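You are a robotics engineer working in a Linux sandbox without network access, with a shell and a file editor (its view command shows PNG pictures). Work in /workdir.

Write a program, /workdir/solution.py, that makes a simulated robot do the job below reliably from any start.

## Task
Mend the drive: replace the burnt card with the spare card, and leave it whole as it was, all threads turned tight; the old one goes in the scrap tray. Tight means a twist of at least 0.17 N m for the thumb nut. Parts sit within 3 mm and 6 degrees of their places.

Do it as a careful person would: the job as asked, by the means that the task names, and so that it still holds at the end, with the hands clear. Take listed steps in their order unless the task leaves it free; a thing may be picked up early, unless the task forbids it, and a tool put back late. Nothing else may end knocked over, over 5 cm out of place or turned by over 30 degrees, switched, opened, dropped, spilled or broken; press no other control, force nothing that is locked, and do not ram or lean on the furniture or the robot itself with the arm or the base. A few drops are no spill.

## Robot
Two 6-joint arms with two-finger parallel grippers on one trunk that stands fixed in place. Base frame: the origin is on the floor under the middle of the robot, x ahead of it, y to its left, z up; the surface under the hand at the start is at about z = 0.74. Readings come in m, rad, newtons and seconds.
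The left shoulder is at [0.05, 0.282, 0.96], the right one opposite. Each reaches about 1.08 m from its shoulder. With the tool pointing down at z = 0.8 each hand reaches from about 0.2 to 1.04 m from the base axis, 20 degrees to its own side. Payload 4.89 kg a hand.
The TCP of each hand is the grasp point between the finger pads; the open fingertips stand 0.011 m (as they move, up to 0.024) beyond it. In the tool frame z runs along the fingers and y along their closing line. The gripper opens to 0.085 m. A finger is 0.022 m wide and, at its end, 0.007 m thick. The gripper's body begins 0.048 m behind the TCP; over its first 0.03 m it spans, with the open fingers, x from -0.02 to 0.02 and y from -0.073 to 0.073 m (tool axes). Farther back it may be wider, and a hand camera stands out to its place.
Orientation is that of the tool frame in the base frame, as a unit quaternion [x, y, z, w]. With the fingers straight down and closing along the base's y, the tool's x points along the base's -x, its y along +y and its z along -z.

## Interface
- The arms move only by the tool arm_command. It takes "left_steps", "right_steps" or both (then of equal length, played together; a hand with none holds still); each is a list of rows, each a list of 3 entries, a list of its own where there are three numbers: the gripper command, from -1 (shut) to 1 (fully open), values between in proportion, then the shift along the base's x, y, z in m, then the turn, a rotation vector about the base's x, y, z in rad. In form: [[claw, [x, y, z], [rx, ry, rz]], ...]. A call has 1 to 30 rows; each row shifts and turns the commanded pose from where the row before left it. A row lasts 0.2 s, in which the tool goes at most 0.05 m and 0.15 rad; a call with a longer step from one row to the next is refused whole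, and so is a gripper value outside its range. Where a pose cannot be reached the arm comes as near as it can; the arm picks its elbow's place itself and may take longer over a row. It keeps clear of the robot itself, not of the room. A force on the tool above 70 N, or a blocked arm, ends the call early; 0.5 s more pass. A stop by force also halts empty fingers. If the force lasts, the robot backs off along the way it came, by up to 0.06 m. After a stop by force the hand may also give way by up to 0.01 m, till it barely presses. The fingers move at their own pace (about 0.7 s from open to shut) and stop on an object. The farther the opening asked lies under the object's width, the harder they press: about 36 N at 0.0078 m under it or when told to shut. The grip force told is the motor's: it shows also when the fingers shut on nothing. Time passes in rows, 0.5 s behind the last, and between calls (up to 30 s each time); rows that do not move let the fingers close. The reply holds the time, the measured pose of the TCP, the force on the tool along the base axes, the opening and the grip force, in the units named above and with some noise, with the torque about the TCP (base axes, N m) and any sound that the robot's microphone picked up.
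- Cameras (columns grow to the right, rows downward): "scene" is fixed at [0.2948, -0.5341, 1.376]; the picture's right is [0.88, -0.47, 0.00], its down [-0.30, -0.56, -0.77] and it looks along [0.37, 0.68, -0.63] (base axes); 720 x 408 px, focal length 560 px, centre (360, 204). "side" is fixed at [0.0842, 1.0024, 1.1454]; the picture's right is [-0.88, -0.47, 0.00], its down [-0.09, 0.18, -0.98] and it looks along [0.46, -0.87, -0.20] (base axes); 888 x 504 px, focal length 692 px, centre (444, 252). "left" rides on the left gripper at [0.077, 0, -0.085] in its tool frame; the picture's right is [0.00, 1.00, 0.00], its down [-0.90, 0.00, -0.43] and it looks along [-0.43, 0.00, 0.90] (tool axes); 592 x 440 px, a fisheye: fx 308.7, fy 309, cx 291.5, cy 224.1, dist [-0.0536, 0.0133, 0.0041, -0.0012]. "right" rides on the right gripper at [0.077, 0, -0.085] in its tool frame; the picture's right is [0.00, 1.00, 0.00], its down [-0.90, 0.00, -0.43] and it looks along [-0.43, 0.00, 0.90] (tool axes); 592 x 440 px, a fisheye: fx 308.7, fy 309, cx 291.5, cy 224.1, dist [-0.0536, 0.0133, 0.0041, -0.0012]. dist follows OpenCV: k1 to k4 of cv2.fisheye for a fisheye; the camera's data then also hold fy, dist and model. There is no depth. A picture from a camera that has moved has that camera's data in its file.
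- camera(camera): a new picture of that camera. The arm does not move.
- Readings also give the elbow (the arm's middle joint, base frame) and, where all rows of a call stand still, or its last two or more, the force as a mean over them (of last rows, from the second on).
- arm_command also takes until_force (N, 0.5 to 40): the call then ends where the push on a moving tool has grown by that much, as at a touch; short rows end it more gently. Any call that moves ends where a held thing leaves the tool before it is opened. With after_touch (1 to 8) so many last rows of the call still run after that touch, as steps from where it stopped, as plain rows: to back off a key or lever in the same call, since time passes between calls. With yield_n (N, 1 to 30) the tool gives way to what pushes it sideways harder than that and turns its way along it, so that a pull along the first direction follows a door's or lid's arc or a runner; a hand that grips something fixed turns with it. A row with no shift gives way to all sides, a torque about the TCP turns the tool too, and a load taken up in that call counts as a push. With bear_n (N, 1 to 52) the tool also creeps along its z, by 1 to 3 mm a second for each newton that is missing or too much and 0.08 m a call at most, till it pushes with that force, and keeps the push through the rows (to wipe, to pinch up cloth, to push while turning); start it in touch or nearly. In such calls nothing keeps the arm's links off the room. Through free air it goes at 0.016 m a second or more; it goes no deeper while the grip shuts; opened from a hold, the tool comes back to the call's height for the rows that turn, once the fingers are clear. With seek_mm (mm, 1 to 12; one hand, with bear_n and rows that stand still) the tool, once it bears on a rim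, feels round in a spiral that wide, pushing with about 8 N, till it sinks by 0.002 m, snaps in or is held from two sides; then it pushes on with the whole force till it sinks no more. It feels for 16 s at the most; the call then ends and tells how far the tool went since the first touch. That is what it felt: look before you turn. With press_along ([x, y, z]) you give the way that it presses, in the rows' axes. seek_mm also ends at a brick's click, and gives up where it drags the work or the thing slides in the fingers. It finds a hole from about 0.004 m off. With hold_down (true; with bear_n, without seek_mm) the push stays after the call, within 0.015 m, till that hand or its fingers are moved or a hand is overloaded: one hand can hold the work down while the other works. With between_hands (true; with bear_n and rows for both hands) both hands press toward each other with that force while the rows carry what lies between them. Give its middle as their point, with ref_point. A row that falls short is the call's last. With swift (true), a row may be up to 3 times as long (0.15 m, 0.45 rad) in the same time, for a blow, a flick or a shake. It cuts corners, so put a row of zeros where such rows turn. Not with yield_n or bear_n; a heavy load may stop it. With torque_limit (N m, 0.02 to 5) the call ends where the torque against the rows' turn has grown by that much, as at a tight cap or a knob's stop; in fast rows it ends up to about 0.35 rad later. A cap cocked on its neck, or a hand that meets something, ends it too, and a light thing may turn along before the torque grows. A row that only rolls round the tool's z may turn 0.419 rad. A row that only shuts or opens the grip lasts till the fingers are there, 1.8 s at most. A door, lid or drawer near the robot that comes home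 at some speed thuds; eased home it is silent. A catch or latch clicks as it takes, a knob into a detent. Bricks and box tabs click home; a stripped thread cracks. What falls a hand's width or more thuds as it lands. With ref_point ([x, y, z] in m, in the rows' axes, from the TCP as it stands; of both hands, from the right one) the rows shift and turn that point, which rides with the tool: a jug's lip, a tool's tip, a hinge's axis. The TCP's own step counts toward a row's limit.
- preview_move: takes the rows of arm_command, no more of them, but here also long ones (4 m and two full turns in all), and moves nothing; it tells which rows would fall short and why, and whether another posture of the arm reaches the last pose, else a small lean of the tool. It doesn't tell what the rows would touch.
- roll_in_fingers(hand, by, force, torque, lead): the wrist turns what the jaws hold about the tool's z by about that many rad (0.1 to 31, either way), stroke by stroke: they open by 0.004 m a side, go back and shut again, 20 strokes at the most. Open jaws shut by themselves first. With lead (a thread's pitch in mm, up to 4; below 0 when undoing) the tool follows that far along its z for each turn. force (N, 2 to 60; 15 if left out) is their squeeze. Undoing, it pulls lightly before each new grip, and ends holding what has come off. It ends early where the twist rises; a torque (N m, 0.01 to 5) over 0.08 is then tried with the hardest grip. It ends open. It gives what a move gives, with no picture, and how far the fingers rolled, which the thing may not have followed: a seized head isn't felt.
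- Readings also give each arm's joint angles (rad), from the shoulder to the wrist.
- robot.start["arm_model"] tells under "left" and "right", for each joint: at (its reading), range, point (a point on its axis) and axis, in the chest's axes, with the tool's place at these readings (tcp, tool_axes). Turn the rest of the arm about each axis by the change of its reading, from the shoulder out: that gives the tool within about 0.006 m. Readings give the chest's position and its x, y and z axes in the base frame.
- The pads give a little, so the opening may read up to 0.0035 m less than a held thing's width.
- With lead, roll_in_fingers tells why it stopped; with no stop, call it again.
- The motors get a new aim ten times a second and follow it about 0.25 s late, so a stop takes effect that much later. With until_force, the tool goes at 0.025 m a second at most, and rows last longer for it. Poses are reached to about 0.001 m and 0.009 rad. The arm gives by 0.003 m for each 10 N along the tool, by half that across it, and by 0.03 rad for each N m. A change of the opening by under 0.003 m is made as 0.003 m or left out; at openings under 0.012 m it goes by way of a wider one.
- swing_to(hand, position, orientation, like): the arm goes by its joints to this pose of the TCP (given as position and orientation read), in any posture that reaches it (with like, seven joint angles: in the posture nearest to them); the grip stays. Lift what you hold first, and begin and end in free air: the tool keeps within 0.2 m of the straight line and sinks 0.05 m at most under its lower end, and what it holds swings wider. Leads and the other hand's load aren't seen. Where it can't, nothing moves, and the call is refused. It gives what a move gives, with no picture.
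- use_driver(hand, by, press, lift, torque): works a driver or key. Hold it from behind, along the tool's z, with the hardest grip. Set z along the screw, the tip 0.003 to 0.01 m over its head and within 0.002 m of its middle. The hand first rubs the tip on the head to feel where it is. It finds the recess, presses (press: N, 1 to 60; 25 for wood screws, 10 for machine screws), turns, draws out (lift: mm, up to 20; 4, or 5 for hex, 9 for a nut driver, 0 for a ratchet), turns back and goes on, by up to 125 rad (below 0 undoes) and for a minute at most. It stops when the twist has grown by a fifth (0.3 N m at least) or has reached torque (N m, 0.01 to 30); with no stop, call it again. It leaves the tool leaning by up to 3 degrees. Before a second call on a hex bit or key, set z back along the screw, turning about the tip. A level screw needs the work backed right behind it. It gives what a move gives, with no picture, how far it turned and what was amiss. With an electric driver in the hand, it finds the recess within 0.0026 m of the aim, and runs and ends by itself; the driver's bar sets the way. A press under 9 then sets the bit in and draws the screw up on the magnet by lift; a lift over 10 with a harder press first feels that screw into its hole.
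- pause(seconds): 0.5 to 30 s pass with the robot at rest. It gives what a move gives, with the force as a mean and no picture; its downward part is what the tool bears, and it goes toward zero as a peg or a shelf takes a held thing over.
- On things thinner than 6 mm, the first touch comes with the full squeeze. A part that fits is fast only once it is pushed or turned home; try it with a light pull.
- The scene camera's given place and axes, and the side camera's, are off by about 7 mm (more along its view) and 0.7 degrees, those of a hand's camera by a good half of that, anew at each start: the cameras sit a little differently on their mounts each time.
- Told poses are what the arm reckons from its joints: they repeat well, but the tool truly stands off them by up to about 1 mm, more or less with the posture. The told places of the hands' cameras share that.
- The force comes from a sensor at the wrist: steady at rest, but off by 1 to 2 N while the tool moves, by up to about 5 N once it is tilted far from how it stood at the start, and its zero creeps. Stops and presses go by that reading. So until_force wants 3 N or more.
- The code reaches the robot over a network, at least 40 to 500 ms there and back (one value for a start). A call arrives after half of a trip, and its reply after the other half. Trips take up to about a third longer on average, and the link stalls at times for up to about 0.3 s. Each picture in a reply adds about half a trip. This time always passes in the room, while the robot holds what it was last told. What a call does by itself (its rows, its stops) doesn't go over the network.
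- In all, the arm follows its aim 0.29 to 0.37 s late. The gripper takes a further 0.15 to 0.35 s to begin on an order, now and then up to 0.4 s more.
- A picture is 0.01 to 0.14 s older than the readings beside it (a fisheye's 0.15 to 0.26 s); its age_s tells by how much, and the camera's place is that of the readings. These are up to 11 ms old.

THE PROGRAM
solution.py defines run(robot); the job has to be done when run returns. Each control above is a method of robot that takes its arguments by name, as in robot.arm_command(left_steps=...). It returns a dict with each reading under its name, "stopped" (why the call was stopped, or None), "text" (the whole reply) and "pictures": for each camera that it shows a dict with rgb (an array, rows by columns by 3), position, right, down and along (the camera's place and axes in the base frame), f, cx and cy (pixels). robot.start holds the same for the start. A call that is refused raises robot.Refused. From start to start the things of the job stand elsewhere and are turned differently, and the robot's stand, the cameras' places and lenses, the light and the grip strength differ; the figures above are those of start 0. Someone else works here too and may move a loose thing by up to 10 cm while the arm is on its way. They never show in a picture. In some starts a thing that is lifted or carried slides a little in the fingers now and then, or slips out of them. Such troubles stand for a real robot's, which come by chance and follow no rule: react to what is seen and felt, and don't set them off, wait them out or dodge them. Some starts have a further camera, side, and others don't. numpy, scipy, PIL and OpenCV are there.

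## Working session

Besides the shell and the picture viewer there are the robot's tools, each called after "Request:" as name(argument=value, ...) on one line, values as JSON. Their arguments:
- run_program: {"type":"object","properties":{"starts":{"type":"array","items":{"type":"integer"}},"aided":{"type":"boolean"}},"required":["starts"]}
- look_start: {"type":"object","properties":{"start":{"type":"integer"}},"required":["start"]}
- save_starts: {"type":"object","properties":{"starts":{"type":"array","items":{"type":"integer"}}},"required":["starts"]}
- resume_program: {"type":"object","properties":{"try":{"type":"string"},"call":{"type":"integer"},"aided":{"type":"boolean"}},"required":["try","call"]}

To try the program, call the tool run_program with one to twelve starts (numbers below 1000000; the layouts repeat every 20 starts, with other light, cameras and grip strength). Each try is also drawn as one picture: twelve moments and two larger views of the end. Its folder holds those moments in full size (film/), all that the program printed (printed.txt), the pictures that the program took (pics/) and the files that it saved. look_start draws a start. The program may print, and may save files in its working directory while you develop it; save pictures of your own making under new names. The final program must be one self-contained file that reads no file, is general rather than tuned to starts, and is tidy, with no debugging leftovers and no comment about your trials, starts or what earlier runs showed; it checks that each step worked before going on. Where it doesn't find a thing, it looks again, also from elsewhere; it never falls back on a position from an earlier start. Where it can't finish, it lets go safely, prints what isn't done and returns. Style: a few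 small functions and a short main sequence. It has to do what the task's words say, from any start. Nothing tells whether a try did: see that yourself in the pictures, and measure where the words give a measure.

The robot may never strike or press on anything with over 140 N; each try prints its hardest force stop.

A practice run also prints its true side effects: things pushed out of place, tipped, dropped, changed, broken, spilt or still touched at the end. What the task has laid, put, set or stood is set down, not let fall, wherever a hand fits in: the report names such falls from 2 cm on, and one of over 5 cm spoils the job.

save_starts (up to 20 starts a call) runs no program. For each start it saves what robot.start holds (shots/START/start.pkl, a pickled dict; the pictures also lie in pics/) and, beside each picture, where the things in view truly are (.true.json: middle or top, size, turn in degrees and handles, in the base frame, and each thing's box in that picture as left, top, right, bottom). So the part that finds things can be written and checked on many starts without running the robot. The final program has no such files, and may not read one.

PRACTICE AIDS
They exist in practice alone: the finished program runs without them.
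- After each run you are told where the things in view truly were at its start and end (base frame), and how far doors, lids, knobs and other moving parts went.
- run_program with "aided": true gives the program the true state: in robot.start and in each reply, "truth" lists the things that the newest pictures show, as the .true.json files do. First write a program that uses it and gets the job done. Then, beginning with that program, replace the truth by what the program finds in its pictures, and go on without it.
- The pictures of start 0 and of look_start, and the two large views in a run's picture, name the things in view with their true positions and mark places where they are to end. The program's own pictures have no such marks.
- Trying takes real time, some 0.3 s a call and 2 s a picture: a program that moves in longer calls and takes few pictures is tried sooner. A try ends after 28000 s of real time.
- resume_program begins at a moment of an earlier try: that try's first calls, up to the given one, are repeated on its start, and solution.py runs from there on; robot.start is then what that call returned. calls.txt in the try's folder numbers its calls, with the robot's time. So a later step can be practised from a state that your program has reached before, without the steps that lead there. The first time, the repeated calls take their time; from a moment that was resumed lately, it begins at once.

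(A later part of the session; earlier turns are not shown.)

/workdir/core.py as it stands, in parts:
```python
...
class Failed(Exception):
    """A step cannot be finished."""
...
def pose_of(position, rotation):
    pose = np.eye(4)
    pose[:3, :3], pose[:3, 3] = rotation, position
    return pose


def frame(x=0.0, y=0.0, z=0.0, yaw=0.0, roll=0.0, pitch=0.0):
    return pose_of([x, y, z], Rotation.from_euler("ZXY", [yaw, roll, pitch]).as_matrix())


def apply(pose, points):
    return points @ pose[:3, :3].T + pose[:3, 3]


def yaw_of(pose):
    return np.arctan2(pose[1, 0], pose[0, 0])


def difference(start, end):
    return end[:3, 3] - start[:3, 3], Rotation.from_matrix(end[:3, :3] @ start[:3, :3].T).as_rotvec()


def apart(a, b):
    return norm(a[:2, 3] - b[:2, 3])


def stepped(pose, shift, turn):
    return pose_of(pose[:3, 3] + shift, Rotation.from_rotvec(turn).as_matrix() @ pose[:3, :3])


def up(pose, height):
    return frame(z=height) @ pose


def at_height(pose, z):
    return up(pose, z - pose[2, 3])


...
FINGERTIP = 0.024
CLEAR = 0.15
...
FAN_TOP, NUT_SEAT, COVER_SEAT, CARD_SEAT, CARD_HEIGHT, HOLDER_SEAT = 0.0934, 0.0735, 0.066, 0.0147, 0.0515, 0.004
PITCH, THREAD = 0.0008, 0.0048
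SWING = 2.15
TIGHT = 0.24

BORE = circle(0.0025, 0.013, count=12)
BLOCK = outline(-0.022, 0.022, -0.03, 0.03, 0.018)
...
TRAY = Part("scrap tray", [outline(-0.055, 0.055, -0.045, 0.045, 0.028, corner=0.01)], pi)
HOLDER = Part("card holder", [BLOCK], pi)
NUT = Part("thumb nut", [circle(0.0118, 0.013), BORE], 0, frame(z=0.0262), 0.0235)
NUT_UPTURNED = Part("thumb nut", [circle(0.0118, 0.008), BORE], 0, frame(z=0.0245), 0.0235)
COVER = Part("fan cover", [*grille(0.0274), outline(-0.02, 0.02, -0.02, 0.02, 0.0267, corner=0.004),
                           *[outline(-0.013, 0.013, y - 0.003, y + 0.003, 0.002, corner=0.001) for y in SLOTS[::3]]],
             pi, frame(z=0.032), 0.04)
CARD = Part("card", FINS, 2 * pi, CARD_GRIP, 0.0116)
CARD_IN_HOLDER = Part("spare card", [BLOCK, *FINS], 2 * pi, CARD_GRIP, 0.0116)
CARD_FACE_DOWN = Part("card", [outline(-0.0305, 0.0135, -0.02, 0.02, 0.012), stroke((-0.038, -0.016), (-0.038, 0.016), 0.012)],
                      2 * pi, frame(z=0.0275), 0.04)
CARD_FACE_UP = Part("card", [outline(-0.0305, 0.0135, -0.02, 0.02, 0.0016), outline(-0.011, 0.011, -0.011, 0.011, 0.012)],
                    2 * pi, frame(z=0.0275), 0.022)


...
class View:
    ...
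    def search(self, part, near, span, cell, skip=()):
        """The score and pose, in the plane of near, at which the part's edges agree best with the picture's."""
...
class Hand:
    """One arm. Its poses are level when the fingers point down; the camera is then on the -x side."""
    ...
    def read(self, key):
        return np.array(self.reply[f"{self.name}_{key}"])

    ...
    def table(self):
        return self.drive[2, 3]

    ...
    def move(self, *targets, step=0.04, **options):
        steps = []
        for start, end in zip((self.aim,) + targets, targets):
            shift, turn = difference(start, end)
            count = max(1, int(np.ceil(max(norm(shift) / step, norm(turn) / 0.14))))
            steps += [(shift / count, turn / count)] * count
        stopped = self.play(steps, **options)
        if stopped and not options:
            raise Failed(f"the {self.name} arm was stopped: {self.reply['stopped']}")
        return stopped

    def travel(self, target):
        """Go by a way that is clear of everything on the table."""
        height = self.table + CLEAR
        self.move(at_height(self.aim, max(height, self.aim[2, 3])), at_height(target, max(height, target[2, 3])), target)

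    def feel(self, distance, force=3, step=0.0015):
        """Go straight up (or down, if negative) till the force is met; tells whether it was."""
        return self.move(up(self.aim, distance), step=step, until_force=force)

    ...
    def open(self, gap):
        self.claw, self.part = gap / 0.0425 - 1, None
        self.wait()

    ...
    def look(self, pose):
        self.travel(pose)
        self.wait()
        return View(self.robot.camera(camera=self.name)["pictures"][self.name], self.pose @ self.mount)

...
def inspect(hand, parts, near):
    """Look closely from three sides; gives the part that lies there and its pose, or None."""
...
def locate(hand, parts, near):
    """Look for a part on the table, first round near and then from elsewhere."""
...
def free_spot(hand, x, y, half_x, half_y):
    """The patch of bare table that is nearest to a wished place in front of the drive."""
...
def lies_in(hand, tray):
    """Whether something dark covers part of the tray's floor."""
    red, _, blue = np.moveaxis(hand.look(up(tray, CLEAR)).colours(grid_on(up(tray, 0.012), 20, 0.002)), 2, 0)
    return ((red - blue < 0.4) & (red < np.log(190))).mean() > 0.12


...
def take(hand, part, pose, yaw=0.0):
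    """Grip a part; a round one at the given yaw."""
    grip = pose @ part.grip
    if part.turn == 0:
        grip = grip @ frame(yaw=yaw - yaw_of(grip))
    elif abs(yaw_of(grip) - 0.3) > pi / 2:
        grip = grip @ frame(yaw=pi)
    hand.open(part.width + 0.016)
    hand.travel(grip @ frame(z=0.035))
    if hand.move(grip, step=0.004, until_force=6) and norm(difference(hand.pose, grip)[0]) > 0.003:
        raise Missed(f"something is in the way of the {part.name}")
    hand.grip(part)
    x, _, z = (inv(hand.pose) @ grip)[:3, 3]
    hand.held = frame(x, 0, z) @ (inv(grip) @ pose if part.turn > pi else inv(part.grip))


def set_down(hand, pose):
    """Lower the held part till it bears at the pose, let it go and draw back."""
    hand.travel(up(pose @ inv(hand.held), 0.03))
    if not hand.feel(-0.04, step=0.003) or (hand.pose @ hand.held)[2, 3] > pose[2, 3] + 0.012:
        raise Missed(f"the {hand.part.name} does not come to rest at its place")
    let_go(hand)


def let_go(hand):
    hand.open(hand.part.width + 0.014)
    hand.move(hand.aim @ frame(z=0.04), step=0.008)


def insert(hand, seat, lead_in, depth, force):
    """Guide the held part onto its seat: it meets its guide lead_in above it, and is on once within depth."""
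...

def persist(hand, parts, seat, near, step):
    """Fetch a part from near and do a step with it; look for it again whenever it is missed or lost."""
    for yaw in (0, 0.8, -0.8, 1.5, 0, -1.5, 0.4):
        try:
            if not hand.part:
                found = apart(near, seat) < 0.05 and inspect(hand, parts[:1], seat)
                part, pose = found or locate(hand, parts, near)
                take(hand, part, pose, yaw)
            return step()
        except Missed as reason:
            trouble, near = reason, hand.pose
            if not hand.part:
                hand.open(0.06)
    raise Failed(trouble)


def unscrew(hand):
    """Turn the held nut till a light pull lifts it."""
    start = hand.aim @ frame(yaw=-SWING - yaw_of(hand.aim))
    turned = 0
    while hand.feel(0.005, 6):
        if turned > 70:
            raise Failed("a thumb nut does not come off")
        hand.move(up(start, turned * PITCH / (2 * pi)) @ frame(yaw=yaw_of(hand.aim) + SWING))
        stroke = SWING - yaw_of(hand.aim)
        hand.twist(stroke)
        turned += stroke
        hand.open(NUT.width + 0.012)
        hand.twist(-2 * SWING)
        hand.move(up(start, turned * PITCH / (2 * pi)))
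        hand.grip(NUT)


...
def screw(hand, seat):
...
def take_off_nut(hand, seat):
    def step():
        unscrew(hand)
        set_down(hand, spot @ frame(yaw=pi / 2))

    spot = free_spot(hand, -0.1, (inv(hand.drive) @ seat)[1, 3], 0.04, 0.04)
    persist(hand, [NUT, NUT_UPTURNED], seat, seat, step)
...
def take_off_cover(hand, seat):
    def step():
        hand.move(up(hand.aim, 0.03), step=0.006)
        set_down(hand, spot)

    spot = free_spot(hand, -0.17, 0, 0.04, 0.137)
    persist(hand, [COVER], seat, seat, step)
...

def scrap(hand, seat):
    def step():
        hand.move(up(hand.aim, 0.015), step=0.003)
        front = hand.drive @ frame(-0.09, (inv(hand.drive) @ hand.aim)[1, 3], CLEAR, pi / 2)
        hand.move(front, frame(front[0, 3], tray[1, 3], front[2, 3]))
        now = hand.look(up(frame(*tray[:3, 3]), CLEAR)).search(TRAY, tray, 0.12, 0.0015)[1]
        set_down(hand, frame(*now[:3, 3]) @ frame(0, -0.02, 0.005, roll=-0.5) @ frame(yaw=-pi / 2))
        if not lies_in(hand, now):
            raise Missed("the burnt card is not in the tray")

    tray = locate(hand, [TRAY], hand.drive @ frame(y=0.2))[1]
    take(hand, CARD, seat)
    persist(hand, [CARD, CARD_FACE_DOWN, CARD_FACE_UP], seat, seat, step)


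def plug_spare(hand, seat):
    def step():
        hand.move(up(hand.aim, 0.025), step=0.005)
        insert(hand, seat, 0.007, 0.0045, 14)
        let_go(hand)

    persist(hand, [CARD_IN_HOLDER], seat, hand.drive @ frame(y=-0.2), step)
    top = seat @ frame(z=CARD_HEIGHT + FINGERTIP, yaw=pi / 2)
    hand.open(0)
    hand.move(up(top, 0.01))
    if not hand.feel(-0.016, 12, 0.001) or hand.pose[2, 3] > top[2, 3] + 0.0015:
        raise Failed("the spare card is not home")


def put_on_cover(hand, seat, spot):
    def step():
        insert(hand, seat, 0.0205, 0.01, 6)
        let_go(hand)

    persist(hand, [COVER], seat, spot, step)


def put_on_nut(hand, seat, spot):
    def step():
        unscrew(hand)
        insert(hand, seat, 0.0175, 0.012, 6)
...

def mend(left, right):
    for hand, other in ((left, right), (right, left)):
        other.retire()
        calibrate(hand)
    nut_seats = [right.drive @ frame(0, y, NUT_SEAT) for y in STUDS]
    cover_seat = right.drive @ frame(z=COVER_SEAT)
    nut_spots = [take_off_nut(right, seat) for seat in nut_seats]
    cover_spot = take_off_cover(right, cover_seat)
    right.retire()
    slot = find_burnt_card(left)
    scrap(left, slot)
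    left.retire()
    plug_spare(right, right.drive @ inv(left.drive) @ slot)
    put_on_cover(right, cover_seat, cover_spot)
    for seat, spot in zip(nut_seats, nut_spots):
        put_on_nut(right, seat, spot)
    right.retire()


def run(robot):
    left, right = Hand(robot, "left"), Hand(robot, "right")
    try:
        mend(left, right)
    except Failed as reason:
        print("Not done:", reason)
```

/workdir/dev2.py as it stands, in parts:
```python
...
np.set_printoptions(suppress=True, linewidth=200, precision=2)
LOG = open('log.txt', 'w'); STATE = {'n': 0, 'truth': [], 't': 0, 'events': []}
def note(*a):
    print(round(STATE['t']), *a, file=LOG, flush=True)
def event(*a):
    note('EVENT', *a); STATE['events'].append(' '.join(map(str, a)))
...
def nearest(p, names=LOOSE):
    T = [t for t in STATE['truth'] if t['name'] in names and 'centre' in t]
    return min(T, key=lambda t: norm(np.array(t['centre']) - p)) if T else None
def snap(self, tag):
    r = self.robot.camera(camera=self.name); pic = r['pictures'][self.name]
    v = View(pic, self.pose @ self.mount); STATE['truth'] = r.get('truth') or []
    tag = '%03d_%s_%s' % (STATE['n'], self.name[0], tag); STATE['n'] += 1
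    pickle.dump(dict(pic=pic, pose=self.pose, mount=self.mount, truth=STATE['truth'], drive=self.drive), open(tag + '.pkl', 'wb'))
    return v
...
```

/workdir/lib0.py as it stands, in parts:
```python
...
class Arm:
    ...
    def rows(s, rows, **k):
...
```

Request:
run_program(starts=[0,13,16,2,9,17], aided=true)

```text
start 0: the program ran to its end; ended at 264 s after 151 calls; force stops 0; side effects: drive nut is still touched; picture: runs/015_start0/film.png
truly, at the start (base frame, m): fan cover middle [0.609, 0.0, 0.82], turned -90.0 degrees; red card middle [0.604, 0.069, 0.78], turned -90.0 degrees; red card middle [0.604, 0.023, 0.78], turned -90.0 degrees; red card middle [0.604, -0.023, 0.78], turned -90.0 degrees; spare card middle [0.689, -0.154, 0.77], turned -103.0 degrees; thumb nut middle [0.609, 0.11, 0.82], turned -90.0 degrees; thumb nut middle [0.609, -0.11, 0.82], turned -90.0 degrees; burnt card middle [0.604, -0.069, 0.78], turned -90.0 degrees; scrap tray top [0.695, 0.143, 0.744], turned 94.0 degrees; scrap tray middle [0.695, 0.143, 0.754], turned 94.0 degrees; card holder middle [0.694, -0.155, 0.751], turned -103.0 degrees; leaflet middle [0.925, 0.055, 0.873], turned -88.0 degrees
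truly, at the end (base frame, m): fan cover middle [0.609, 0.0, 0.82], turned -90.0 degrees; red card middle [0.604, 0.069, 0.78], turned -90.0 degrees; red card middle [0.604, 0.023, 0.78], turned -90.0 degrees; red card middle [0.604, -0.023, 0.78], turned -90.0 degrees; spare card middle [0.689, -0.154, 0.77], turned -103.0 degrees; thumb nut middle [0.609, 0.11, 0.82], turned -90.0 degrees; thumb nut middle [0.585, -0.116, 0.831], turned 62.0 degrees; burnt card middle [0.604, -0.069, 0.78], turned -90.0 degrees; scrap tray top [0.695, 0.143, 0.744], turned 94.0 degrees; card holder middle [0.694, -0.155, 0.751], turned -103.0 degrees; scrap tray middle [0.695, 0.143, 0.754], turned 94.0 degrees; leaflet middle [0.925, 0.055, 0.873], turned -88.0 degrees
Not done: Failed(Missed('the thumb nut does not come to rest at its place')) 264 ['MISSED 226 the thumb nut does not come to rest at its place', 'MISSED 233 the thumb nut does not come to rest at its place', 'MISSED 239 the thumb nut does not come to rest at its place', 'MISSED 245 the thumb nut does not come to rest at its place', 'MISSED 252 the thumb nut does not come to rest at its place', 'MISSED 258 the thumb nut does not come to rest at its place', 'MISSED 264 the thumb nut does not come to rest at its place']

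start 13: the program ran to its end; ended at 276 s after 151 calls; force stops 0; side effects: drive nut is still touched; picture: runs/015_start13/film.png
truly, at the start (base frame, m): fan cover middle [0.609, 0.05, 0.82], turned -90.0 degrees; red card middle [0.604, 0.119, 0.78], turned -90.0 degrees; red card middle [0.604, 0.073, 0.78], turned -90.0 degrees; red card middle [0.604, 0.027, 0.78], turned -90.0 degrees; spare card middle [0.575, -0.145, 0.77], turned -72.0 degrees; thumb nut middle [0.609, 0.16, 0.82], turned -90.0 degrees; thumb nut middle [0.609, -0.06, 0.82], turned -90.0 degrees; burnt card middle [0.604, -0.019, 0.78], turned -90.0 degrees; scrap tray top [0.706, -0.016, 0.744], turned 177.0 degrees; card holder middle [0.581, -0.144, 0.751], turned -72.0 degrees; scrap tray middle [0.706, -0.016, 0.754], turned 177.0 degrees
truly, at the end (base frame, m): fan cover middle [0.609, 0.05, 0.82], turned -90.0 degrees; red card middle [0.604, 0.119, 0.78], turned -90.0 degrees; red card middle [0.604, 0.073, 0.78], turned -90.0 degrees; red card middle [0.604, 0.027, 0.78], turned -90.0 degrees; spare card middle [0.575, -0.145, 0.77], turned -72.0 degrees; thumb nut middle [0.609, 0.16, 0.82], turned -90.0 degrees; thumb nut middle [0.588, -0.067, 0.831], turned 57.0 degrees; burnt card middle [0.604, -0.019, 0.78], turned -90.0 degrees; scrap tray top [0.706, -0.016, 0.744], turned 177.0 degrees; card holder middle [0.581, -0.144, 0.751], turned -72.0 degrees; scrap tray middle [0.706, -0.016, 0.754], turned 177.0 degrees; leaflet middle [0.895, -0.036, 0.873], turned -94.0 degrees
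Not done: Failed(Missed('the thumb nut does not come to rest at its place')) 276 ['MISSED 237 the thumb nut does not come to rest at its place', 'MISSED 244 the thumb nut does not come to rest at its place', 'MISSED 250 the thumb nut does not come to rest at its place', 'MISSED 257 the thumb nut does not come to rest at its place', 'MISSED 263 the thumb nut does not come to rest at its place', 'MISSED 270 the thumb nut does not come to rest at its place', 'MISSED 276 the thumb nut does not come to rest at its place']

start 16: the program ran to its end; ended at 316 s after 151 calls; force stops 0; side effects: drive nut is still touched; picture: runs/015_start16/film.png
truly, at the start (base frame, m): fan cover middle [0.609, -0.05, 0.82], turned -90.0 degrees; red card middle [0.604, 0.019, 0.78], turned -90.0 degrees; red card middle [0.604, -0.027, 0.78], turned -90.0 degrees; red card middle [0.604, -0.073, 0.78], turned -90.0 degrees; spare card middle [0.703, -0.127, 0.77], turned -97.0 degrees; thumb nut middle [0.609, 0.06, 0.82], turned -90.0 degrees; thumb nut middle [0.609, -0.16, 0.82], turned -90.0 degrees; burnt card middle [0.604, -0.119, 0.78], turned -90.0 degrees; scrap tray top [0.584, 0.148, 0.744], turned -170.0 degrees; scrap tray middle [0.584, 0.148, 0.754], turned -170.0 degrees; card holder middle [0.708, -0.128, 0.751], turned -97.0 degrees; leaflet middle [0.881, 0.059, 0.873], turned -95.0 degrees
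truly, at the end (base frame, m): fan cover middle [0.609, -0.05, 0.82], turned -90.0 degrees; red card middle [0.604, 0.019, 0.78], turned -90.0 degrees; red card middle [0.604, -0.027, 0.78], turned -90.0 degrees; red card middle [0.604, -0.073, 0.78], turned -90.0 degrees; spare card middle [0.703, -0.127, 0.77], turned -97.0 degrees; thumb nut middle [0.609, 0.06, 0.82], turned -90.0 degrees; thumb nut middle [0.581, -0.166, 0.83], turned 52.0 degrees; burnt card middle [0.604, -0.119, 0.78], turned -90.0 degrees; scrap tray top [0.584, 0.148, 0.744], turned -170.0 degrees; card holder middle [0.708, -0.128, 0.751], turned -97.0 degrees; scrap tray middle [0.584, 0.148, 0.754], turned -170.0 degrees; leaflet middle [0.881, 0.059, 0.873], turned -95.0 degrees
Not done: Failed(Missed('the thumb nut does not come to rest at its place')) 316 ['MISSED 273 the thumb nut does not come to rest at its place', 'MISSED 280 the thumb nut does not come to rest at its place', 'MISSED 287 the thumb nut does not come to rest at its place', 'MISSED 294 the thumb nut does not come to rest at its place', 'MISSED 302 the thumb nut does not come to rest at its place', 'MISSED 309 the thumb nut does not come to rest at its place', 'MISSED 316 the thumb nut does not come to rest at its place']

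start 2: the program ran to its end; ended at 257 s after 151 calls; force stops 0; side effects: drive nut is still touched; picture: runs/015_start2/film.png
truly, at the start (base frame, m): fan cover middle [0.709, 0.0, 0.82], turned -90.0 degrees; red card middle [0.704, 0.069, 0.78], turned -90.0 degrees; red card middle [0.704, 0.023, 0.78], turned -90.0 degrees; red card middle [0.704, -0.023, 0.78], turned -90.0 degrees; spare card middle [0.605, -0.144, 0.77], turned -91.0 degrees; thumb nut middle [0.709, 0.11, 0.82], turned -90.0 degrees; thumb nut middle [0.709, -0.11, 0.82], turned -90.0 degrees; burnt card middle [0.704, -0.069, 0.78], turned -90.0 degrees; scrap tray top [0.694, 0.23, 0.744], turned -90.0 degrees; card holder middle [0.61, -0.144, 0.751], turned -91.0 degrees; scrap tray middle [0.694, 0.23, 0.754], turned -90.0 degrees; leaflet middle [0.888, -0.046, 0.873], turned -89.0 degrees
truly, at the end (base frame, m): fan cover middle [0.709, 0.0, 0.82], turned -90.0 degrees; red card middle [0.704, 0.069, 0.78], turned -90.0 degrees; red card middle [0.704, 0.023, 0.78], turned -90.0 degrees; red card middle [0.704, -0.023, 0.78], turned -90.0 degrees; spare card middle [0.605, -0.144, 0.77], turned -91.0 degrees; thumb nut middle [0.709, 0.11, 0.82], turned -90.0 degrees; thumb nut middle [0.683, -0.106, 0.83], turned 53.0 degrees; burnt card middle [0.704, -0.069, 0.78], turned -90.0 degrees; scrap tray top [0.694, 0.23, 0.744], turned -90.0 degrees; card holder middle [0.61, -0.144, 0.751], turned -91.0 degrees; leaflet middle [0.888, -0.046, 0.873], turned -89.0 degrees; scrap tray middle [0.694, 0.23, 0.754], turned -90.0 degrees
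Not done: Failed(Missed('the thumb nut does not come to rest at its place')) 257 ['MISSED 221 the thumb nut does not come to rest at its place', 'MISSED 227 the thumb nut does not come to rest at its place', 'MISSED 233 the thumb nut does not come to rest at its place', 'MISSED 239 the thumb nut does not come to rest at its place', 'MISSED 245 the thumb nut does not come to rest at its place', 'MISSED 251 the thumb nut does not come to rest at its place', 'MISSED 257 the thumb nut does not come to rest at its place']

start 9: the program ran to its end; ended at 264 s after 151 calls; force stops 0; side effects: drive nut is still touched; picture: runs/015_start9/film.png
truly, at the start (base frame, m): fan cover middle [0.559, -0.05, 0.82], turned -90.0 degrees; red card middle [0.554, 0.019, 0.78], turned -90.0 degrees; red card middle [0.554, -0.027, 0.78], turned -90.0 degrees; red card middle [0.554, -0.073, 0.78], turned -90.0 degrees; spare card middle [0.423, -0.173, 0.77], turned -98.0 degrees; thumb nut middle [0.559, 0.06, 0.82], turned -90.0 degrees; thumb nut middle [0.559, -0.16, 0.82], turned -90.0 degrees; burnt card middle [0.554, -0.119, 0.78], turned -90.0 degrees; scrap tray top [0.544, 0.18, 0.744], turned -90.0 degrees; scrap tray middle [0.544, 0.18, 0.754], turned -90.0 degrees; leaflet middle [0.784, -0.022, 0.873], turned -107.0 degrees; card holder middle [0.428, -0.174, 0.751], turned -98.0 degrees
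truly, at the end (base frame, m): fan cover middle [0.559, -0.05, 0.82], turned -90.0 degrees; red card middle [0.554, 0.019, 0.78], turned -90.0 degrees; red card middle [0.554, -0.027, 0.78], turned -90.0 degrees; red card middle [0.554, -0.073, 0.78], turned -90.0 degrees; spare card middle [0.423, -0.173, 0.77], turned -98.0 degrees; thumb nut middle [0.559, 0.06, 0.82], turned -90.0 degrees; thumb nut middle [0.534, -0.15, 0.83], turned 51.0 degrees; burnt card middle [0.554, -0.119, 0.78], turned -90.0 degrees; scrap tray top [0.544, 0.18, 0.744], turned -90.0 degrees; card holder middle [0.428, -0.174, 0.751], turned -98.0 degrees; leaflet middle [0.784, -0.022, 0.873], turned -107.0 degrees; scrap tray middle [0.544, 0.18, 0.754], turned -90.0 degrees
Not done: Failed(Missed('the thumb nut does not come to rest at its place')) 264 ['MISSED 227 the thumb nut does not come to rest at its place', 'MISSED 233 the thumb nut does not come to rest at its place', 'MISSED 239 the thumb nut does not come to rest at its place', 'MISSED 246 the thumb nut does not come to rest at its place', 'MISSED 252 the thumb nut does not come to rest at its place', 'MISSED 258 the thumb nut does not come to rest at its place', 'MISSED 264 the thumb nut does not come to rest at its place']

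start 17: the program ran to its end; ended at 279 s after 151 calls; force stops 0; side effects: drive nut is still touched; picture: runs/015_start17/film.png
truly, at the start (base frame, m): fan cover middle [0.609, 0.05, 0.82], turned -90.0 degrees; red card middle [0.604, 0.119, 0.78], turned -90.0 degrees; red card middle [0.604, 0.073, 0.78], turned -90.0 degrees; red card middle [0.604, 0.027, 0.78], turned -90.0 degrees; spare card middle [0.448, -0.029, 0.77], turned -120.0 degrees; thumb nut middle [0.609, 0.16, 0.82], turned -90.0 degrees; thumb nut middle [0.609, -0.06, 0.82], turned -90.0 degrees; burnt card middle [0.604, -0.019, 0.78], turned -90.0 degrees; scrap tray top [0.614, 0.252, 0.744], turned -158.0 degrees; scrap tray middle [0.614, 0.252, 0.754], turned -158.0 degrees; card holder middle [0.453, -0.032, 0.751], turned -120.0 degrees; leaflet middle [0.845, 0.01, 0.873], turned -92.0 degrees
truly, at the end (base frame, m): fan cover middle [0.609, 0.05, 0.82], turned -90.0 degrees; red card middle [0.604, 0.119, 0.78], turned -90.0 degrees; red card middle [0.604, 0.073, 0.78], turned -90.0 degrees; red card middle [0.604, 0.027, 0.78], turned -90.0 degrees; spare card middle [0.448, -0.029, 0.77], turned -120.0 degrees; thumb nut middle [0.609, 0.16, 0.82], turned -90.0 degrees; thumb nut middle [0.591, -0.068, 0.83], turned 58.0 degrees; burnt card middle [0.604, -0.019, 0.78], turned -90.0 degrees; scrap tray top [0.614, 0.252, 0.744], turned -158.0 degrees; card holder middle [0.453, -0.032, 0.751], turned -120.0 degrees; leaflet middle [0.845, 0.01, 0.873], turned -92.0 degrees; scrap tray middle [0.614, 0.252, 0.754], turned -158.0 degrees
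Not done: Failed(Missed('the thumb nut does not come to rest at its place')) 279 ['MISSED 240 the thumb nut does not come to rest at its place', 'MISSED 247 the thumb nut does not come to rest at its place', 'MISSED 253 the thumb nut does not come to rest at its place', 'MISSED 260 the thumb nut does not come to rest at its place', 'MISSED 266 the thumb nut does not come to rest at its place', 'MISSED 273 the thumb nut does not come to rest at its place', 'MISSED 279 the thumb nut does not come to rest at its place']
```

```bash
cd /workdir && head -32 runs/015_start0/log.txt | cut -c1-220; grep -h -E "calibrated|inspect|search" runs/015_start{2,9,13}/log.txt | cut -c1-220
```

```text
6 search 1 drive 0.42 [604.  10.]
37     feel calibrate [3] True [  8.8  -1.2 117.2] [0.  0.2 1.4]
37 calibrated [608.4  -0.4 739.8] 0.0007 0.8 2.8
45 search 7 drive 0.53 [608.   0.]
76     feel calibrate [3] True [  8.8   0.6 117.4] [-0.5 -0.1  1. ]
76 calibrated [609.2  -0.2 740. ] -0.0012 0.83 3.0
93 inspect 16 NUT [ 608.8 -110.3  813.1] 1.6 tilt 0 [0.83 0.83 0.86] 0.5 ('thumb nut', [0.609, -0.11, 0.82], -90.0, 0)
99     take persist [6] False [   0.1 -109.9   99.2] [-0.3  0.   0.5]
102     feel unscrew [6] True [   0.1 -110.    99.2] [-0.1 -1.4  0.1]
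112     feel unscrew [6] True [   0.1 -110.1   99.7] [-0.5 -0.5  0. ]
125     feel unscrew [6] True [   0.2 -109.9   99.9] [-1.1 -0.5 -0.2]
136     feel unscrew [6] True [  -0.1 -110.1  100.3] [-0.9  0.3  0.1]
149     feel unscrew [6] True [   0.  -109.9  101.4] [-1.  -0.1 -0.1]
161     feel unscrew [6] True [   0.1 -109.9  101.5] [-0.8 -0.3  0.1]
172     feel unscrew [6] True [  -0.2 -110.   102.2] [-1.2 -0.3  0.4]
185     feel unscrew [6] True [   0.  -109.6  103.4] [-0.9 -0.1  0.3]
197     feel unscrew [6] True [  -0.2 -109.9  103.3] [-1.   0.1  0.6]
209     feel unscrew [6] True [  -0.1 -109.8  103.6] [-0.7 -0.1  0.3]
221     feel unscrew [6] False [  -0.6 -109.8  109.1] [-0.2 -0.3 -0.1]
226     feel set_down [3] False [ -23.4 -110.6  109.2] [ 0.  -0.1  0.5]
226 EVENT MISSED 226 the thumb nut does not come to rest at its place
228     feel unscrew [6] False [ -23.1 -110.9  114.1] [ 0.  -0.2 -0.1]
233     feel set_down [3] False [ -23.2 -111.7  109.6] [-0.1  0.3  0.1]
233 EVENT MISSED 233 the thumb nut does not come to rest at its place
234     feel unscrew [6] False [ -23.2 -111.7  114.9] [ 0.   0.  -0.3]
239     feel set_down [3] False [ -23.4 -112.5  109.6] [-0.6  0.3  0.2]
239 EVENT MISSED 239 the thumb nut does not come to rest at its place
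241     feel unscrew [6] False [ -23.2 -112.7  114.4] [-0.4  0.2 -0.5]
245     feel set_down [3] False [ -23.  -113.5  109.4] [-0.7 -0.2  0.1]
245 EVENT MISSED 245 the thumb nut does not come to rest at its place
247     feel unscrew [6] False [ -22.9 -113.5  114.5] [-0.1 -0.5 -0.4]
252     feel set_down [3] False [ -23.2 -114.5  109.5] [-0.5  0.   0.2]
6 search 1 drive 0.49 [706.   0.]
36 calibrated [708.8   0.4 739.6] -0.0002 0.81 2.8
44 search 7 drive 0.52 [702.  -4.]
74 calibrated [708.8  -0.  740.1] -0.0003 0.75 3.1
90 inspect 16 NUT [ 708.5 -109.8  813.1] -0.0 tilt 0 [0.83 0.81 0.83] 0.6 ('thumb nut', [0.709, -0.11, 0.82], -90.0, 0)
6 search 1 drive 0.52 [560. -56.]
36 calibrated [559.2 -49.5 739.6] 0.0012 0.65 2.8
45 search 7 drive 0.67 [564. -50.]
76 calibrated [558.8 -50.1 739.6] -0.0016 0.82 2.9
92 inspect 16 NUT [ 558.3 -160.   812.9] -0.1 tilt 0 [0.8 0.8 0.8] 0.4 ('thumb nut', [0.559, -0.16, 0.82], -90.0, 0)
6 search 1 drive 0.54 [608.  52.]
38 calibrated [609.7  50.  739.8] 0.0013 0.82 2.7
47 search 7 drive 0.52 [610.  52.]
79 calibrated [609.8  50.  740.5] 0.0002 0.81 2.8
96 inspect 16 NUT [609.5 -60.  813.4] -0.0 tilt 0 [0.77 0.8  0.77] 0.5 ('thumb nut', [0.609, -0.06, 0.82], -90.0, 0)
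```

```bash
cd /workdir && sed -n '118,126p' runs/015_start0/calls.txt | cut -c1-260
```

```text
118 197.7 s arm_command
119 200.7 s arm_command
120 202.0 s arm_command
121 205.0 s arm_command
122 205.9 s arm_command
123 207.3 s arm_command
124 208.7 s arm_command
125 209.7 s arm_command
126 212.6 s arm_command
```

```bash
cd /workdir && python - <<'EOF'
s = open('core.py').read()
def rep(a, b):
    global s
    assert s.count(a) == 1, (s.count(a), a)
    s = s.replace(a, b)
rep('''        if stopped and not options:
            raise Failed(f"the {self.name} arm was stopped: {self.reply['stopped']}")
''', '''        if not options and (stopped or norm(difference(self.pose, targets[-1])[0]) > 0.02):
            raise Failed(f"the {self.name} arm does not get to its place")
''')
rep('''        """Go by a way that is clear of everything on the table."""
        height = self.table + CLEAR
        self.move(at_height(self.aim, max(height, self.aim[2, 3])), at_height(target, max(height, target[2, 3])), target)
''', '''        """Go by a way that is clear of everything on the table, never turning the wrist through its back."""
        if apart(self.aim, target) < 0.005 and abs(yaw_of(target) - yaw_of(self.aim)) < 0.1:
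            return self.move(target)
        start, end = (at_height(pose, max(pose[2, 3], self.table + CLEAR)) for pose in (self.aim, target))
        middle = stepped(start, difference(start, end)[0] / 2, [0, 0, (yaw_of(end) - yaw_of(start)) / 2])
        self.move(start, middle, end, target)
''')
rep('''        hand.move(up(start, turned * PITCH / (2 * pi)) @ frame(yaw=yaw_of(hand.aim) + SWING))
''', '')
rep("set_down(hand, spot @ frame(yaw=pi / 2))\n", "set_down(hand, spot)\n        return True\n")
rep('''    def step():
        hand.move(up(hand.aim, 0.03), step=0.006)
        set_down(hand, spot)
''', '''    def step():
        hand.move(up(hand.aim, 0.03), step=0.006)
        set_down(hand, spot)
        return True
''')
rep('''                    2 * pi, frame(z=0.0275), 0.022)
''', '''                    2 * pi, frame(z=0.0275), 0.022)
''')
rep('''    elif abs(yaw_of(grip) - 0.3) > pi / 2:
        grip = grip @ frame(yaw=pi)
    hand.open(part.width + 0.016)
''', '''    elif abs(yaw_of(grip) - 0.3) > pi / 2:
        grip = grip @ frame(yaw=pi)
    close_on(hand, part, grip, pose if part.turn > pi else grip @ inv(part.grip))


def close_on(hand, part, grip, pose):
    hand.open(part.width + 0.016)
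''')
rep("hand.held = frame(x, 0, z) @ (inv(grip) @ pose if part.turn > pi else inv(part.grip))", "hand.held = frame(x, 0, z) @ inv(grip) @ pose")
rep('''def persist(hand, parts, seat, near, step):''', '''def tip_up(hand, part, edge, reach):
    """Grip a lying part aslant, lift it and turn it a quarter over its edge, from which it extends along x."""
    grip = edge @ frame(reach, 0, 0.0125 - edge[2, 3] + hand.table, pitch=LEAN) @ frame(z=FINGERTIP)
    close_on(hand, part, grip, edge @ frame(pitch=pi / 2))
    hand.move(up(hand.aim, 0.03), up(edge @ inv(hand.held), 0.03))


def lay_out(hand):
    """Lay the held part where there is room to lean the hand beside it."""
    spot = free_spot(hand, -0.2, -0.1, 0.05, 0.15) @ frame(yaw=-pi / 2)
    set_down(hand, spot)
    return spot


def turn_nut_over(hand):
    spot = lay_out(hand)
    for x in (-0.0118, -0.0248):
        tip_up(hand, NUT, spot @ frame(x), 0.007)
        set_down(hand, spot @ frame(x))


def stand_card_up(hand):
    part = hand.part
    spot = lay_out(hand)
    holder = locate(hand, [HOLDER], hand.drive @ frame(y=-0.2))[1]
    tip_up(hand, part, spot @ frame(-0.038, 0, 0.0008 if part is CARD_FACE_UP else 0.0112), 0.032)
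    insert(hand, holder, 0.018, 0.01, 5)
    let_go(hand)


def persist(hand, parts, seat, near, step):''')
rep('''            return step()
        except Missed as reason:
            trouble, near = reason, hand.pose
            if not hand.part:
                hand.open(0.06)
    raise Failed(trouble)''', '''            if step():
                return
        except Missed as reason:
            print("Trying again:", reason)
        near = hand.pose
        if not hand.part:
            hand.open(0.07)
    raise Failed(f"the {parts[0].name} does not get to its place")''')
a = s.index("def scrap(hand"); b = s.index("def mend(")
s = s[:a] + '''def scrap(hand, seat):
    def step():
        hand.move(up(hand.aim, 0.015), step=0.003)
        front = hand.drive @ frame(-0.09, (inv(hand.drive) @ hand.aim)[1, 3], CLEAR)
        hand.move(pose_of(front[:3, 3], hand.aim[:3, :3])) if apart(hand.aim, seat) < 0.005 else hand.travel(front)
        hand.travel(frame(front[0, 3], tray[1, 3], front[2, 3]))
        now = frame(*hand.look(up(tray, CLEAR)).search(TRAY, tray, 0.12, 0.0015)[1][:3, 3])
        if hand.part is CARD:
            set_down(hand, now @ frame(0, -0.02, 0.005, roll=-0.5) @ frame(yaw=-pi / 2))
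        else:
            set_down(hand, up(now, 0.004) @ hand.part.grip @ hand.held)
        return lies_in(hand, now)

    tray = frame(*locate(hand, [TRAY], hand.drive @ frame(y=0.2))[1][:3, 3])
    take(hand, CARD, seat)
    persist(hand, [CARD, CARD_FACE_DOWN, CARD_FACE_UP], seat, seat, step)


def plug_spare(hand, seat):
    def step():
        if hand.part in (CARD_FACE_DOWN, CARD_FACE_UP):
            return stand_card_up(hand)
        hand.move(up(hand.aim, 0.025), step=0.005)
        insert(hand, seat, 0.007, 0.0045, 14)
        let_go(hand)
        return True

    persist(hand, [CARD, CARD_IN_HOLDER, CARD_FACE_DOWN, CARD_FACE_UP], seat, hand.drive @ frame(y=-0.2), step)
    top = seat @ frame(z=CARD_HEIGHT + FINGERTIP, yaw=pi / 2)
    hand.open(0)
    hand.move(up(top, 0.01))
    if not hand.feel(-0.016, 12, 0.001) or hand.pose[2, 3] > top[2, 3] + 0.0015:
        raise Failed("the spare card is not home")


def put_on_cover(hand, seat, spot):
    def step():
        insert(hand, seat, 0.0205, 0.01, 6)
        let_go(hand)
        return True

    persist(hand, [COVER], seat, spot, step)


def put_on_nut(hand, seat, spot):
    def step():
        if hand.part is NUT_UPTURNED:
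            return turn_nut_over(hand)
        unscrew(hand)
        insert(hand, seat, 0.0175, 0.012, 6)
        screw(hand, seat)
        return True

    persist(hand, [NUT, NUT_UPTURNED], seat, spot, step)


''' + s[b:]
rep("TIGHT = 0.24\n", "TIGHT = 0.24\nLEAN = 1.12\n")
rep('''                found = apart(near, seat) < 0.05 and inspect(hand, parts[:1], seat)
                part, pose = found or locate(hand, parts, near)
                take(hand, part, pose, yaw)''', '''                found = apart(near, seat) < 0.05 and inspect(hand, parts[:1], seat)
                take(hand, *(found or locate(hand, [part for part in parts if part is not CARD], near)), yaw)''')
open('core.py', 'w').write(s)

d = open('dev2.py').read()
d = d.replace("def run(robot):", '''_move = Hand.move
def move(self, *t, **o):
    try: return _move(self, *t, **o)
    except Failed as e:
        if not isinstance(e, Missed): note('MOVE FAILED', self.pose[:3, 3], t[-1][:3, 3], yaw_of(t[-1]), self.read('joint angles'), self.reply['text'][:300])
        raise
Hand.move = move
class Dropper:
    """opens the fingers once on the way, to test the recovery"""
    def __init__(self, robot, plan):
        self.__dict__.update(robot=robot, plan=plan, left=None, path=0.0)
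    def __getattr__(self, n): return getattr(self.robot, n)
    def arm_command(self, **k):
        key = 'left_steps' if 'left_steps' in k else 'right_steps'; hand = STATE['hands'][key == 'right_steps']; rows = k[key]
        fn = [f.name for f in traceback.extract_stack()]
        phase = [p for p in self.plan if p in fn]
        if not hand.part or not phase or 'unscrew' in fn or 'screw' in fn: 
            self.path = 0.0; return self.robot.arm_command(**k)
        for i, r in enumerate(rows):
            self.path += norm(r[1])
            if self.path > self.plan[phase[0]] and len(k) == 1:
                d = self.plan.pop(phase[0]); i = max(0, i - 1); claw = (hand.part.width + 0.02) / 0.0425 - 1
                rep = self.robot.arm_command(**{key: rows[:i] + [[claw, r[1], r[2]] for r in rows[i:i + 3]]})
                hand.reply = rep = self.robot.arm_command(**{key: [[claw, [0, 0, 0], [0, 0, 0]]] * 5 + [[claw, [0, 0, 0.015], [0, 0, 0]]] * 3 + [[-1, [0, 0, 0], [0, 0, 0]]] * 6})
                hand.robot = self.robot; snap(hand, 'dropped'); hand.robot = self
                name = {'scrap': 'burnt card', 'plug_spare': 'spare card'}.get(phase[0], hand.part.name)
                t = nearest(hand.pose[:3, 3] - [0, 0, 0.1], (name,))
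                event('DROP', phase[0], round(d, 3), t and (np.round(apply(inv(hand.drive), np.array(t['centre'])) * 1000).astype(int).tolist(), t['tilt']))
                return rep
        return self.robot.arm_command(**k)
def make_plan(robot):
    rng = random.Random(int(robot.start['right_position'][0] * 1e4) + SEED)
    return {p: rng.uniform(*r) for p, r in PLAN.items()}
def run(robot):
    robot = Dropper(robot, make_plan(robot))''')
d = d.replace("LOG = open", "import builtins\ndef print(*a, **k):\n    if a and a[0] != 'Trying again:': builtins.print(*a, **k)\nLOG = open")
open('dev2.py', 'w').write(d)
EOF
cat > build.sh <<'EOF'
#!/bin/bash
# build.sh SEED PLAN
cd /workdir; (cat core.py; echo "SEED = ${1:-0}; PLAN = ${2:-{\}}"; cat dev2.py) > solution.py; python -c "import solution; print(solution.PLAN)"; rm -f log.txt
EOF
chmod +x build.sh; ./build.sh
```

```text
{}
```

Request:
run_program(starts=[0,13,2], aided=true)

```text
start 0: the program ran to its end; ended at 584 s after 306 calls; force stops 0; side effects: drive card is still touched; picture: runs/016_start0/film.png
truly, at the start (base frame, m): fan cover middle [0.609, 0.0, 0.82], turned -90.0 degrees; red card middle [0.604, 0.069, 0.78], turned -90.0 degrees; red card middle [0.604, 0.023, 0.78], turned -90.0 degrees; red card middle [0.604, -0.023, 0.78], turned -90.0 degrees; spare card middle [0.689, -0.154, 0.77], turned -103.0 degrees; thumb nut middle [0.609, 0.11, 0.82], turned -90.0 degrees; thumb nut middle [0.609, -0.11, 0.82], turned -90.0 degrees; burnt card middle [0.604, -0.069, 0.78], turned -90.0 degrees; scrap tray top [0.695, 0.143, 0.744], turned 94.0 degrees; scrap tray middle [0.695, 0.143, 0.754], turned 94.0 degrees; card holder middle [0.694, -0.155, 0.751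], turned -103.0 degrees; leaflet middle [0.925, 0.055, 0.873], turned -88.0 degrees
truly, at the end (base frame, m): fan cover middle [0.438, 0.0, 0.753], turned -90.0 degrees; red card middle [0.604, 0.069, 0.78], turned -90.0 degrees; red card middle [0.604, 0.023, 0.78], turned -90.0 degrees; red card middle [0.604, -0.023, 0.78], turned -90.0 degrees; spare card middle [0.604, -0.069, 0.78], turned -90.0 degrees; thumb nut middle [0.51, 0.109, 0.746], turned -148.0 degrees; thumb nut middle [0.508, -0.11, 0.746], turned -148.0 degrees; burnt card middle [0.704, 0.143, 0.75], turned -90.0 degrees; scrap tray top [0.695, 0.143, 0.744], turned 94.0 degrees; card holder middle [0.695, -0.155, 0.751], turned -103.0 degrees; scrap tray middle [0.695, 0.143, 0.754], turned 94.0 degrees; leaflet middle [0.925, 0.055, 0.873], turned -88.0 degrees
Not done: Failed('the spare card is not home') 584 ['MISSED 458 the card slipped out of the fingers']

start 13: the program ran to its end; ended at 698 s after 342 calls; force stops 0; side effects: drive card is still touched; drive card burnt is still touched; picture: runs/016_start13/film.png
truly, at the start (base frame, m): fan cover middle [0.609, 0.05, 0.82], turned -90.0 degrees; red card middle [0.604, 0.119, 0.78], turned -90.0 degrees; red card middle [0.604, 0.073, 0.78], turned -90.0 degrees; red card middle [0.604, 0.027, 0.78], turned -90.0 degrees; spare card middle [0.575, -0.145, 0.77], turned -72.0 degrees; thumb nut middle [0.609, 0.16, 0.82], turned -90.0 degrees; thumb nut middle [0.609, -0.06, 0.82], turned -90.0 degrees; burnt card middle [0.604, -0.019, 0.78], turned -90.0 degrees; scrap tray top [0.706, -0.016, 0.744], turned 177.0 degrees; card holder middle [0.581, -0.144, 0.751], turned -72.0 degrees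; scrap tray middle [0.706, -0.016, 0.754], turned 177.0 degrees
truly, at the end (base frame, m): fan cover middle [0.439, 0.051, 0.753], turned -89.0 degrees; red card middle [0.604, 0.119, 0.78], turned -90.0 degrees; red card middle [0.604, 0.073, 0.78], turned -90.0 degrees; red card middle [0.604, 0.027, 0.78], turned -90.0 degrees; spare card middle [0.373, -0.036, 0.765], turned -179.0 degrees; thumb nut middle [0.51, 0.16, 0.746], turned -148.0 degrees; thumb nut middle [0.509, -0.06, 0.746], turned -149.0 degrees; burnt card middle [0.373, -0.056, 0.794], turned -180.0 degrees; scrap tray top [0.706, -0.017, 0.744], turned 177.0 degrees; card holder middle [0.569, -0.146, 0.751], turned -71.0 degrees; scrap tray middle [0.706, -0.017, 0.754], turned 177.0 degrees
Not done: Failed('the card does not get to its place') 698 ['MISSED 632 the card does not go onto its seat', 'MISSED 642 the card does not come to rest at its place', 'MISSED 653 the card does not come to rest at its place', 'MISSED 664 the card does not come to rest at its place', 'MISSED 676 the card does not come to rest at its place', 'MISSED 687 the card does not come to rest at its place', 'MISSED 698 the card does not come to rest at its place']

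start 2: the program ran to its end; ended at 585 s after 307 calls; force stops 0; side effects: drive card is still touched; picture: runs/016_start2/film.png
truly, at the start (base frame, m): fan cover middle [0.709, 0.0, 0.82], turned -90.0 degrees; red card middle [0.704, 0.069, 0.78], turned -90.0 degrees; red card middle [0.704, 0.023, 0.78], turned -90.0 degrees; red card middle [0.704, -0.023, 0.78], turned -90.0 degrees; spare card middle [0.605, -0.144, 0.77], turned -91.0 degrees; thumb nut middle [0.709, 0.11, 0.82], turned -90.0 degrees; thumb nut middle [0.709, -0.11, 0.82], turned -90.0 degrees; burnt card middle [0.704, -0.069, 0.78], turned -90.0 degrees; scrap tray top [0.694, 0.23, 0.744], turned -90.0 degrees; card holder middle [0.61, -0.144, 0.751], turned -91.0 degrees; scrap tray middle [0.694, 0.23, 0.754], turned -90.0 degrees; leaflet middle [0.888, -0.046, 0.873], turned -89.0 degrees
truly, at the end (base frame, m): fan cover middle [0.539, 0.0, 0.753], turned -90.0 degrees; red card middle [0.704, 0.069, 0.78], turned -90.0 degrees; red card middle [0.704, 0.023, 0.78], turned -90.0 degrees; red card middle [0.704, -0.023, 0.78], turned -90.0 degrees; spare card middle [0.705, -0.069, 0.781], turned -90.0 degrees; thumb nut middle [0.609, 0.11, 0.746], turned -148.0 degrees; thumb nut middle [0.609, -0.07, 0.746], turned -148.0 degrees; burnt card middle [0.704, 0.237, 0.75], turned -163.0 degrees; scrap tray top [0.694, 0.23, 0.744], turned -90.0 degrees; card holder middle [0.609, -0.144, 0.751], turned -92.0 degrees; leaflet middle [0.888, -0.046, 0.873], turned -89.0 degrees; scrap tray middle [0.694, 0.23, 0.754], turned -90.0 degrees
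Not done: Failed('the spare card is not home') 585 []
```

```bash
cd /workdir && for s in 0 13 2; do echo == $s; grep -v -E "feel unscrew|calibrat|  File|^    " runs/016_start$s/log.txt | sed -n '/redness/,$p' | cut -c1-210 | head -$([ $s = 13 ] && echo 42 || echo 32); done
```

```text
== 0
425 redness [0.09 0.42 0.41 0.37]
429 search 26 scrap tray 0.96 [692. 143.]
443 inspect 29 TRAY [694.4 142.4 738.6] -85.8 tilt 0 [0.91 0.91 0.75] 2.5 ('scrap tray', [0.695, 0.143, 0.754], 94.0, 0)
453     move close_on [6] False [ -4.  -69.3  59.6] [-0.5 -0.1  0.7]
457 heard pop
458 EVENT MISSED 458 the card slipped out of the fingers
461 heard thud
461 STOPPED stopped in row 8 (left hand): the held thing left the tool; the commanded pose is now the measured one
466 search 30 card 0.9 [507.  27.]
466 search 30 card 0.73 [506.  45.]
483 inspect 33 CARD_FACE_DOWN [507.1  27.  738.4] -86.3 tilt 0 [0.97 0.97 0.97 0.74 0.74 0.74] 3.7 ('burnt card', [0.507, 0.039, 0.746], 4.0, 90)
495     move close_on [6] False [-100.2   27.5   24.8] [0.1 0.  0.3]
507 search 34 scrap tray 0.97 [691. 142.]
513     move feel [3] True [ 83.5 143.5  29. ] [-0.1  0.   1.8]
518 lies_in True
526 search 36 spare card 0.61 [ 695. -155.]
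526 search 36 card 0.57 [ 708. -143.]
526 search 36 card 0.5 [ 635. -110.]
548 inspect 39 CARD_IN_HOLDER [ 694.  -155.3  742.9] -12.9 tilt 0 [0.66 1.   1.   0.71 0.74 0.72 0.41 0.53 0.51] 7.0 ('card holder', [0.694, -0.155, 0.751], -103.0, 0)
563     move close_on [6] False [  81.1 -154.4   48.3] [-0.2  0.3  0.5]
573 heard snap
573     move feel [14] False [ -4.7 -69.1  59.7] [-3.7 -1.7  9.5]
573 inserted spare card [ 0.1 -0.1 -0.2 -2.8  2.8  3.1]
584     move feel [12] False [  0.8 -69.2  89.7] [-0.4  0.   9.3]
584 Traceback (most recent call last):
<run_path>.Failed: the spare card is not home

== 13
443 redness [0.07 0.51 0.54 0.58]
446 search 26 scrap tray 0.57 [602. 134.]
451 search 27 scrap tray 0.49 [594. 134.]
456 search 28 scrap tray 0.97 [703. -16.]
471 inspect 31 TRAY [704.  -16.4 738.6] -3.2 tilt 0 [0.54 0.63 0.75] 2.4 ('scrap tray', [0.706, -0.016, 0.754], 177.0, 0)
482     move close_on [6] False [ -5.1 -68.9  60.4] [-0.1  0.   0.2]
485 heard pop
494 search 32 scrap tray 0.86 [701. -18.]
500     move feel [3] True [ 91.4 -62.4  41.8] [ 0.2 -0.2 -0.4]
507 lies_in True
516 search 34 spare card 0.64 [ 581. -144.]
516 search 34 card 0.93 [701. -16.]
516 search 34 card 0.69 [704.   5.]
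536 inspect 37 CARD_FACE_DOWN [700.6 -17.9 743. ] -90.9 tilt 0 [0.53 0.53 0.53 0.88 0.88 0.88 0.73 0.76 0.75] 8.5 ('burnt card', [0.7, -0.013, 0.75], 179.0, 90)
553     move close_on [6] False [ 90.1 -68.2  29.9] [-0.1  0.2  0.6]
568     move feel [3] True [-236.8 -101.    25.5] [0.4 0.5 1.5]
577 search 39 card holder 0.95 [ 581. -144.]
591 inspect 42 HOLDER [ 581.6 -143.5  744. ] 18.0 tilt 0 [0.97 0.97 0.97] 0.8 ('card holder', [0.581, -0.144, 0.751], -72.0, 0)
601     move close_on [6] False [-236.3 -115.9   23.7] [ 0.3 -4.7  0.9]
613     move feel [5] True [ -39.5 -198.4   79.3] [2.2 0.8 3.5]
631     insert g [8, 4, [0, 0, -1]] False [ -41.6 -197.3   77.6] [ 1.4 -1.7  6.6]
632     move feel [5] True [ -41.  -196.3   77.9] [ 2.  -0.1  2.3]
632 EVENT MISSED 632 the card does not go onto its seat
642     move feel [3] True [-236.6  -86.7   74. ] [-1.2  1.4  0.7]
642 EVENT MISSED 642 the card does not come to rest at its place
653     move feel [3] True [-233.   -86.7   74.1] [-1.   1.7  0.4]
653 EVENT MISSED 653 the card does not come to rest at its place
664     move feel [3] True [-237.   -87.2   74.1] [-0.9  1.7  0.6]
664 EVENT MISSED 664 the card does not come to rest at its place
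676     move feel [3] True [-236.7  -86.2   74.2] [-0.9  1.6  0.8]
676 EVENT MISSED 676 the card does not come to rest at its place
687     move feel [3] True [-236.1  -87.3   74.1] [-0.6  1.5  0.5]
687 EVENT MISSED 687 the card does not come to rest at its place
698     move feel [3] True [-235.7  -87.3   74. ] [-0.9  1.7  0.1]
698 EVENT MISSED 698 the card does not come to rest at its place
698 Traceback (most recent call last):
<run_path>.Failed: the card does not get to its place

== 2
408 redness [0.08 0.5  0.51 0.47]
412 search 26 scrap tray 0.97 [694. 230.]
425 inspect 29 TRAY [693.6 230.2 738.1] -90.0 tilt 0 [0.83 0.82 0.82] 2.3 ('scrap tray', [0.694, 0.23, 0.754], -90.0, 0)
435     move close_on [6] False [ -4.8 -69.3  59.9] [-0.1 -0.3  0.1]
438 heard pop
447 search 30 scrap tray 0.91 [694. 230.]
453     move feel [3] True [-15.5 236.2  41.8] [0.5 0.  1.7]
459 lies_in True
468 search 32 spare card 0.48 [ 846. -220.]
468 search 32 card 0.59 [ 849. -220.]
468 search 32 card 0.64 [ 855. -152.]
487 inspect NONE 35 spare card [ 855.44 -152.22  740.  ] [0.28 0.23 0.32 0.33 0.26 0.31 0.3  0.33 0.3 ] 6.6
487 search 35 spare card 0.48 [ 846. -220.]
487 search 35 card 0.59 [ 849. -220.]
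487 search 35 card 0.63 [ 855. -220.]
513 inspect NONE 38 spare card [ 855.32 -219.72  740.  ] [0.2  0.29 0.31 0.33 0.36 0.4  0.28 0.36 0.33] 8.3
513 search 38 spare card 0.47 [ 912. -260.]
513 search 38 card 0.54 [710. -26.]
513 search 38 card 0.54 [ 671. -113.]
532 search 39 spare card 0.72 [ 610. -143.]
532 search 39 card 0.64 [530.  -3.]
532 search 39 card 0.52 [ 622. -128.]
552 inspect 42 CARD_IN_HOLDER [ 610.  -143.8  743.7] -1.3 tilt 0 [0.98 0.98 0.98 0.41 0.68 0.62 0.5  0.45 0.36] 6.1 ('card holder', [0.61, -0.144, 0.751], -91.0, 0)
565     move close_on [6] False [-104.  -144.4   49.2] [-0.2 -1.2  0.8]
575 heard snap
575     move feel [14] True [ -4.8 -69.   60.7] [ 1.1 -0.5 -4. ]
575 inserted spare card [ 0.4  0.4  0.5 -0.  -2.8 -1.1]
585     move feel [12] False [  0.7 -68.9  90.2] [ 0.2 -0.8  8.8]
585 Traceback (most recent call last):
<run_path>.Failed: the spare card is not home
```

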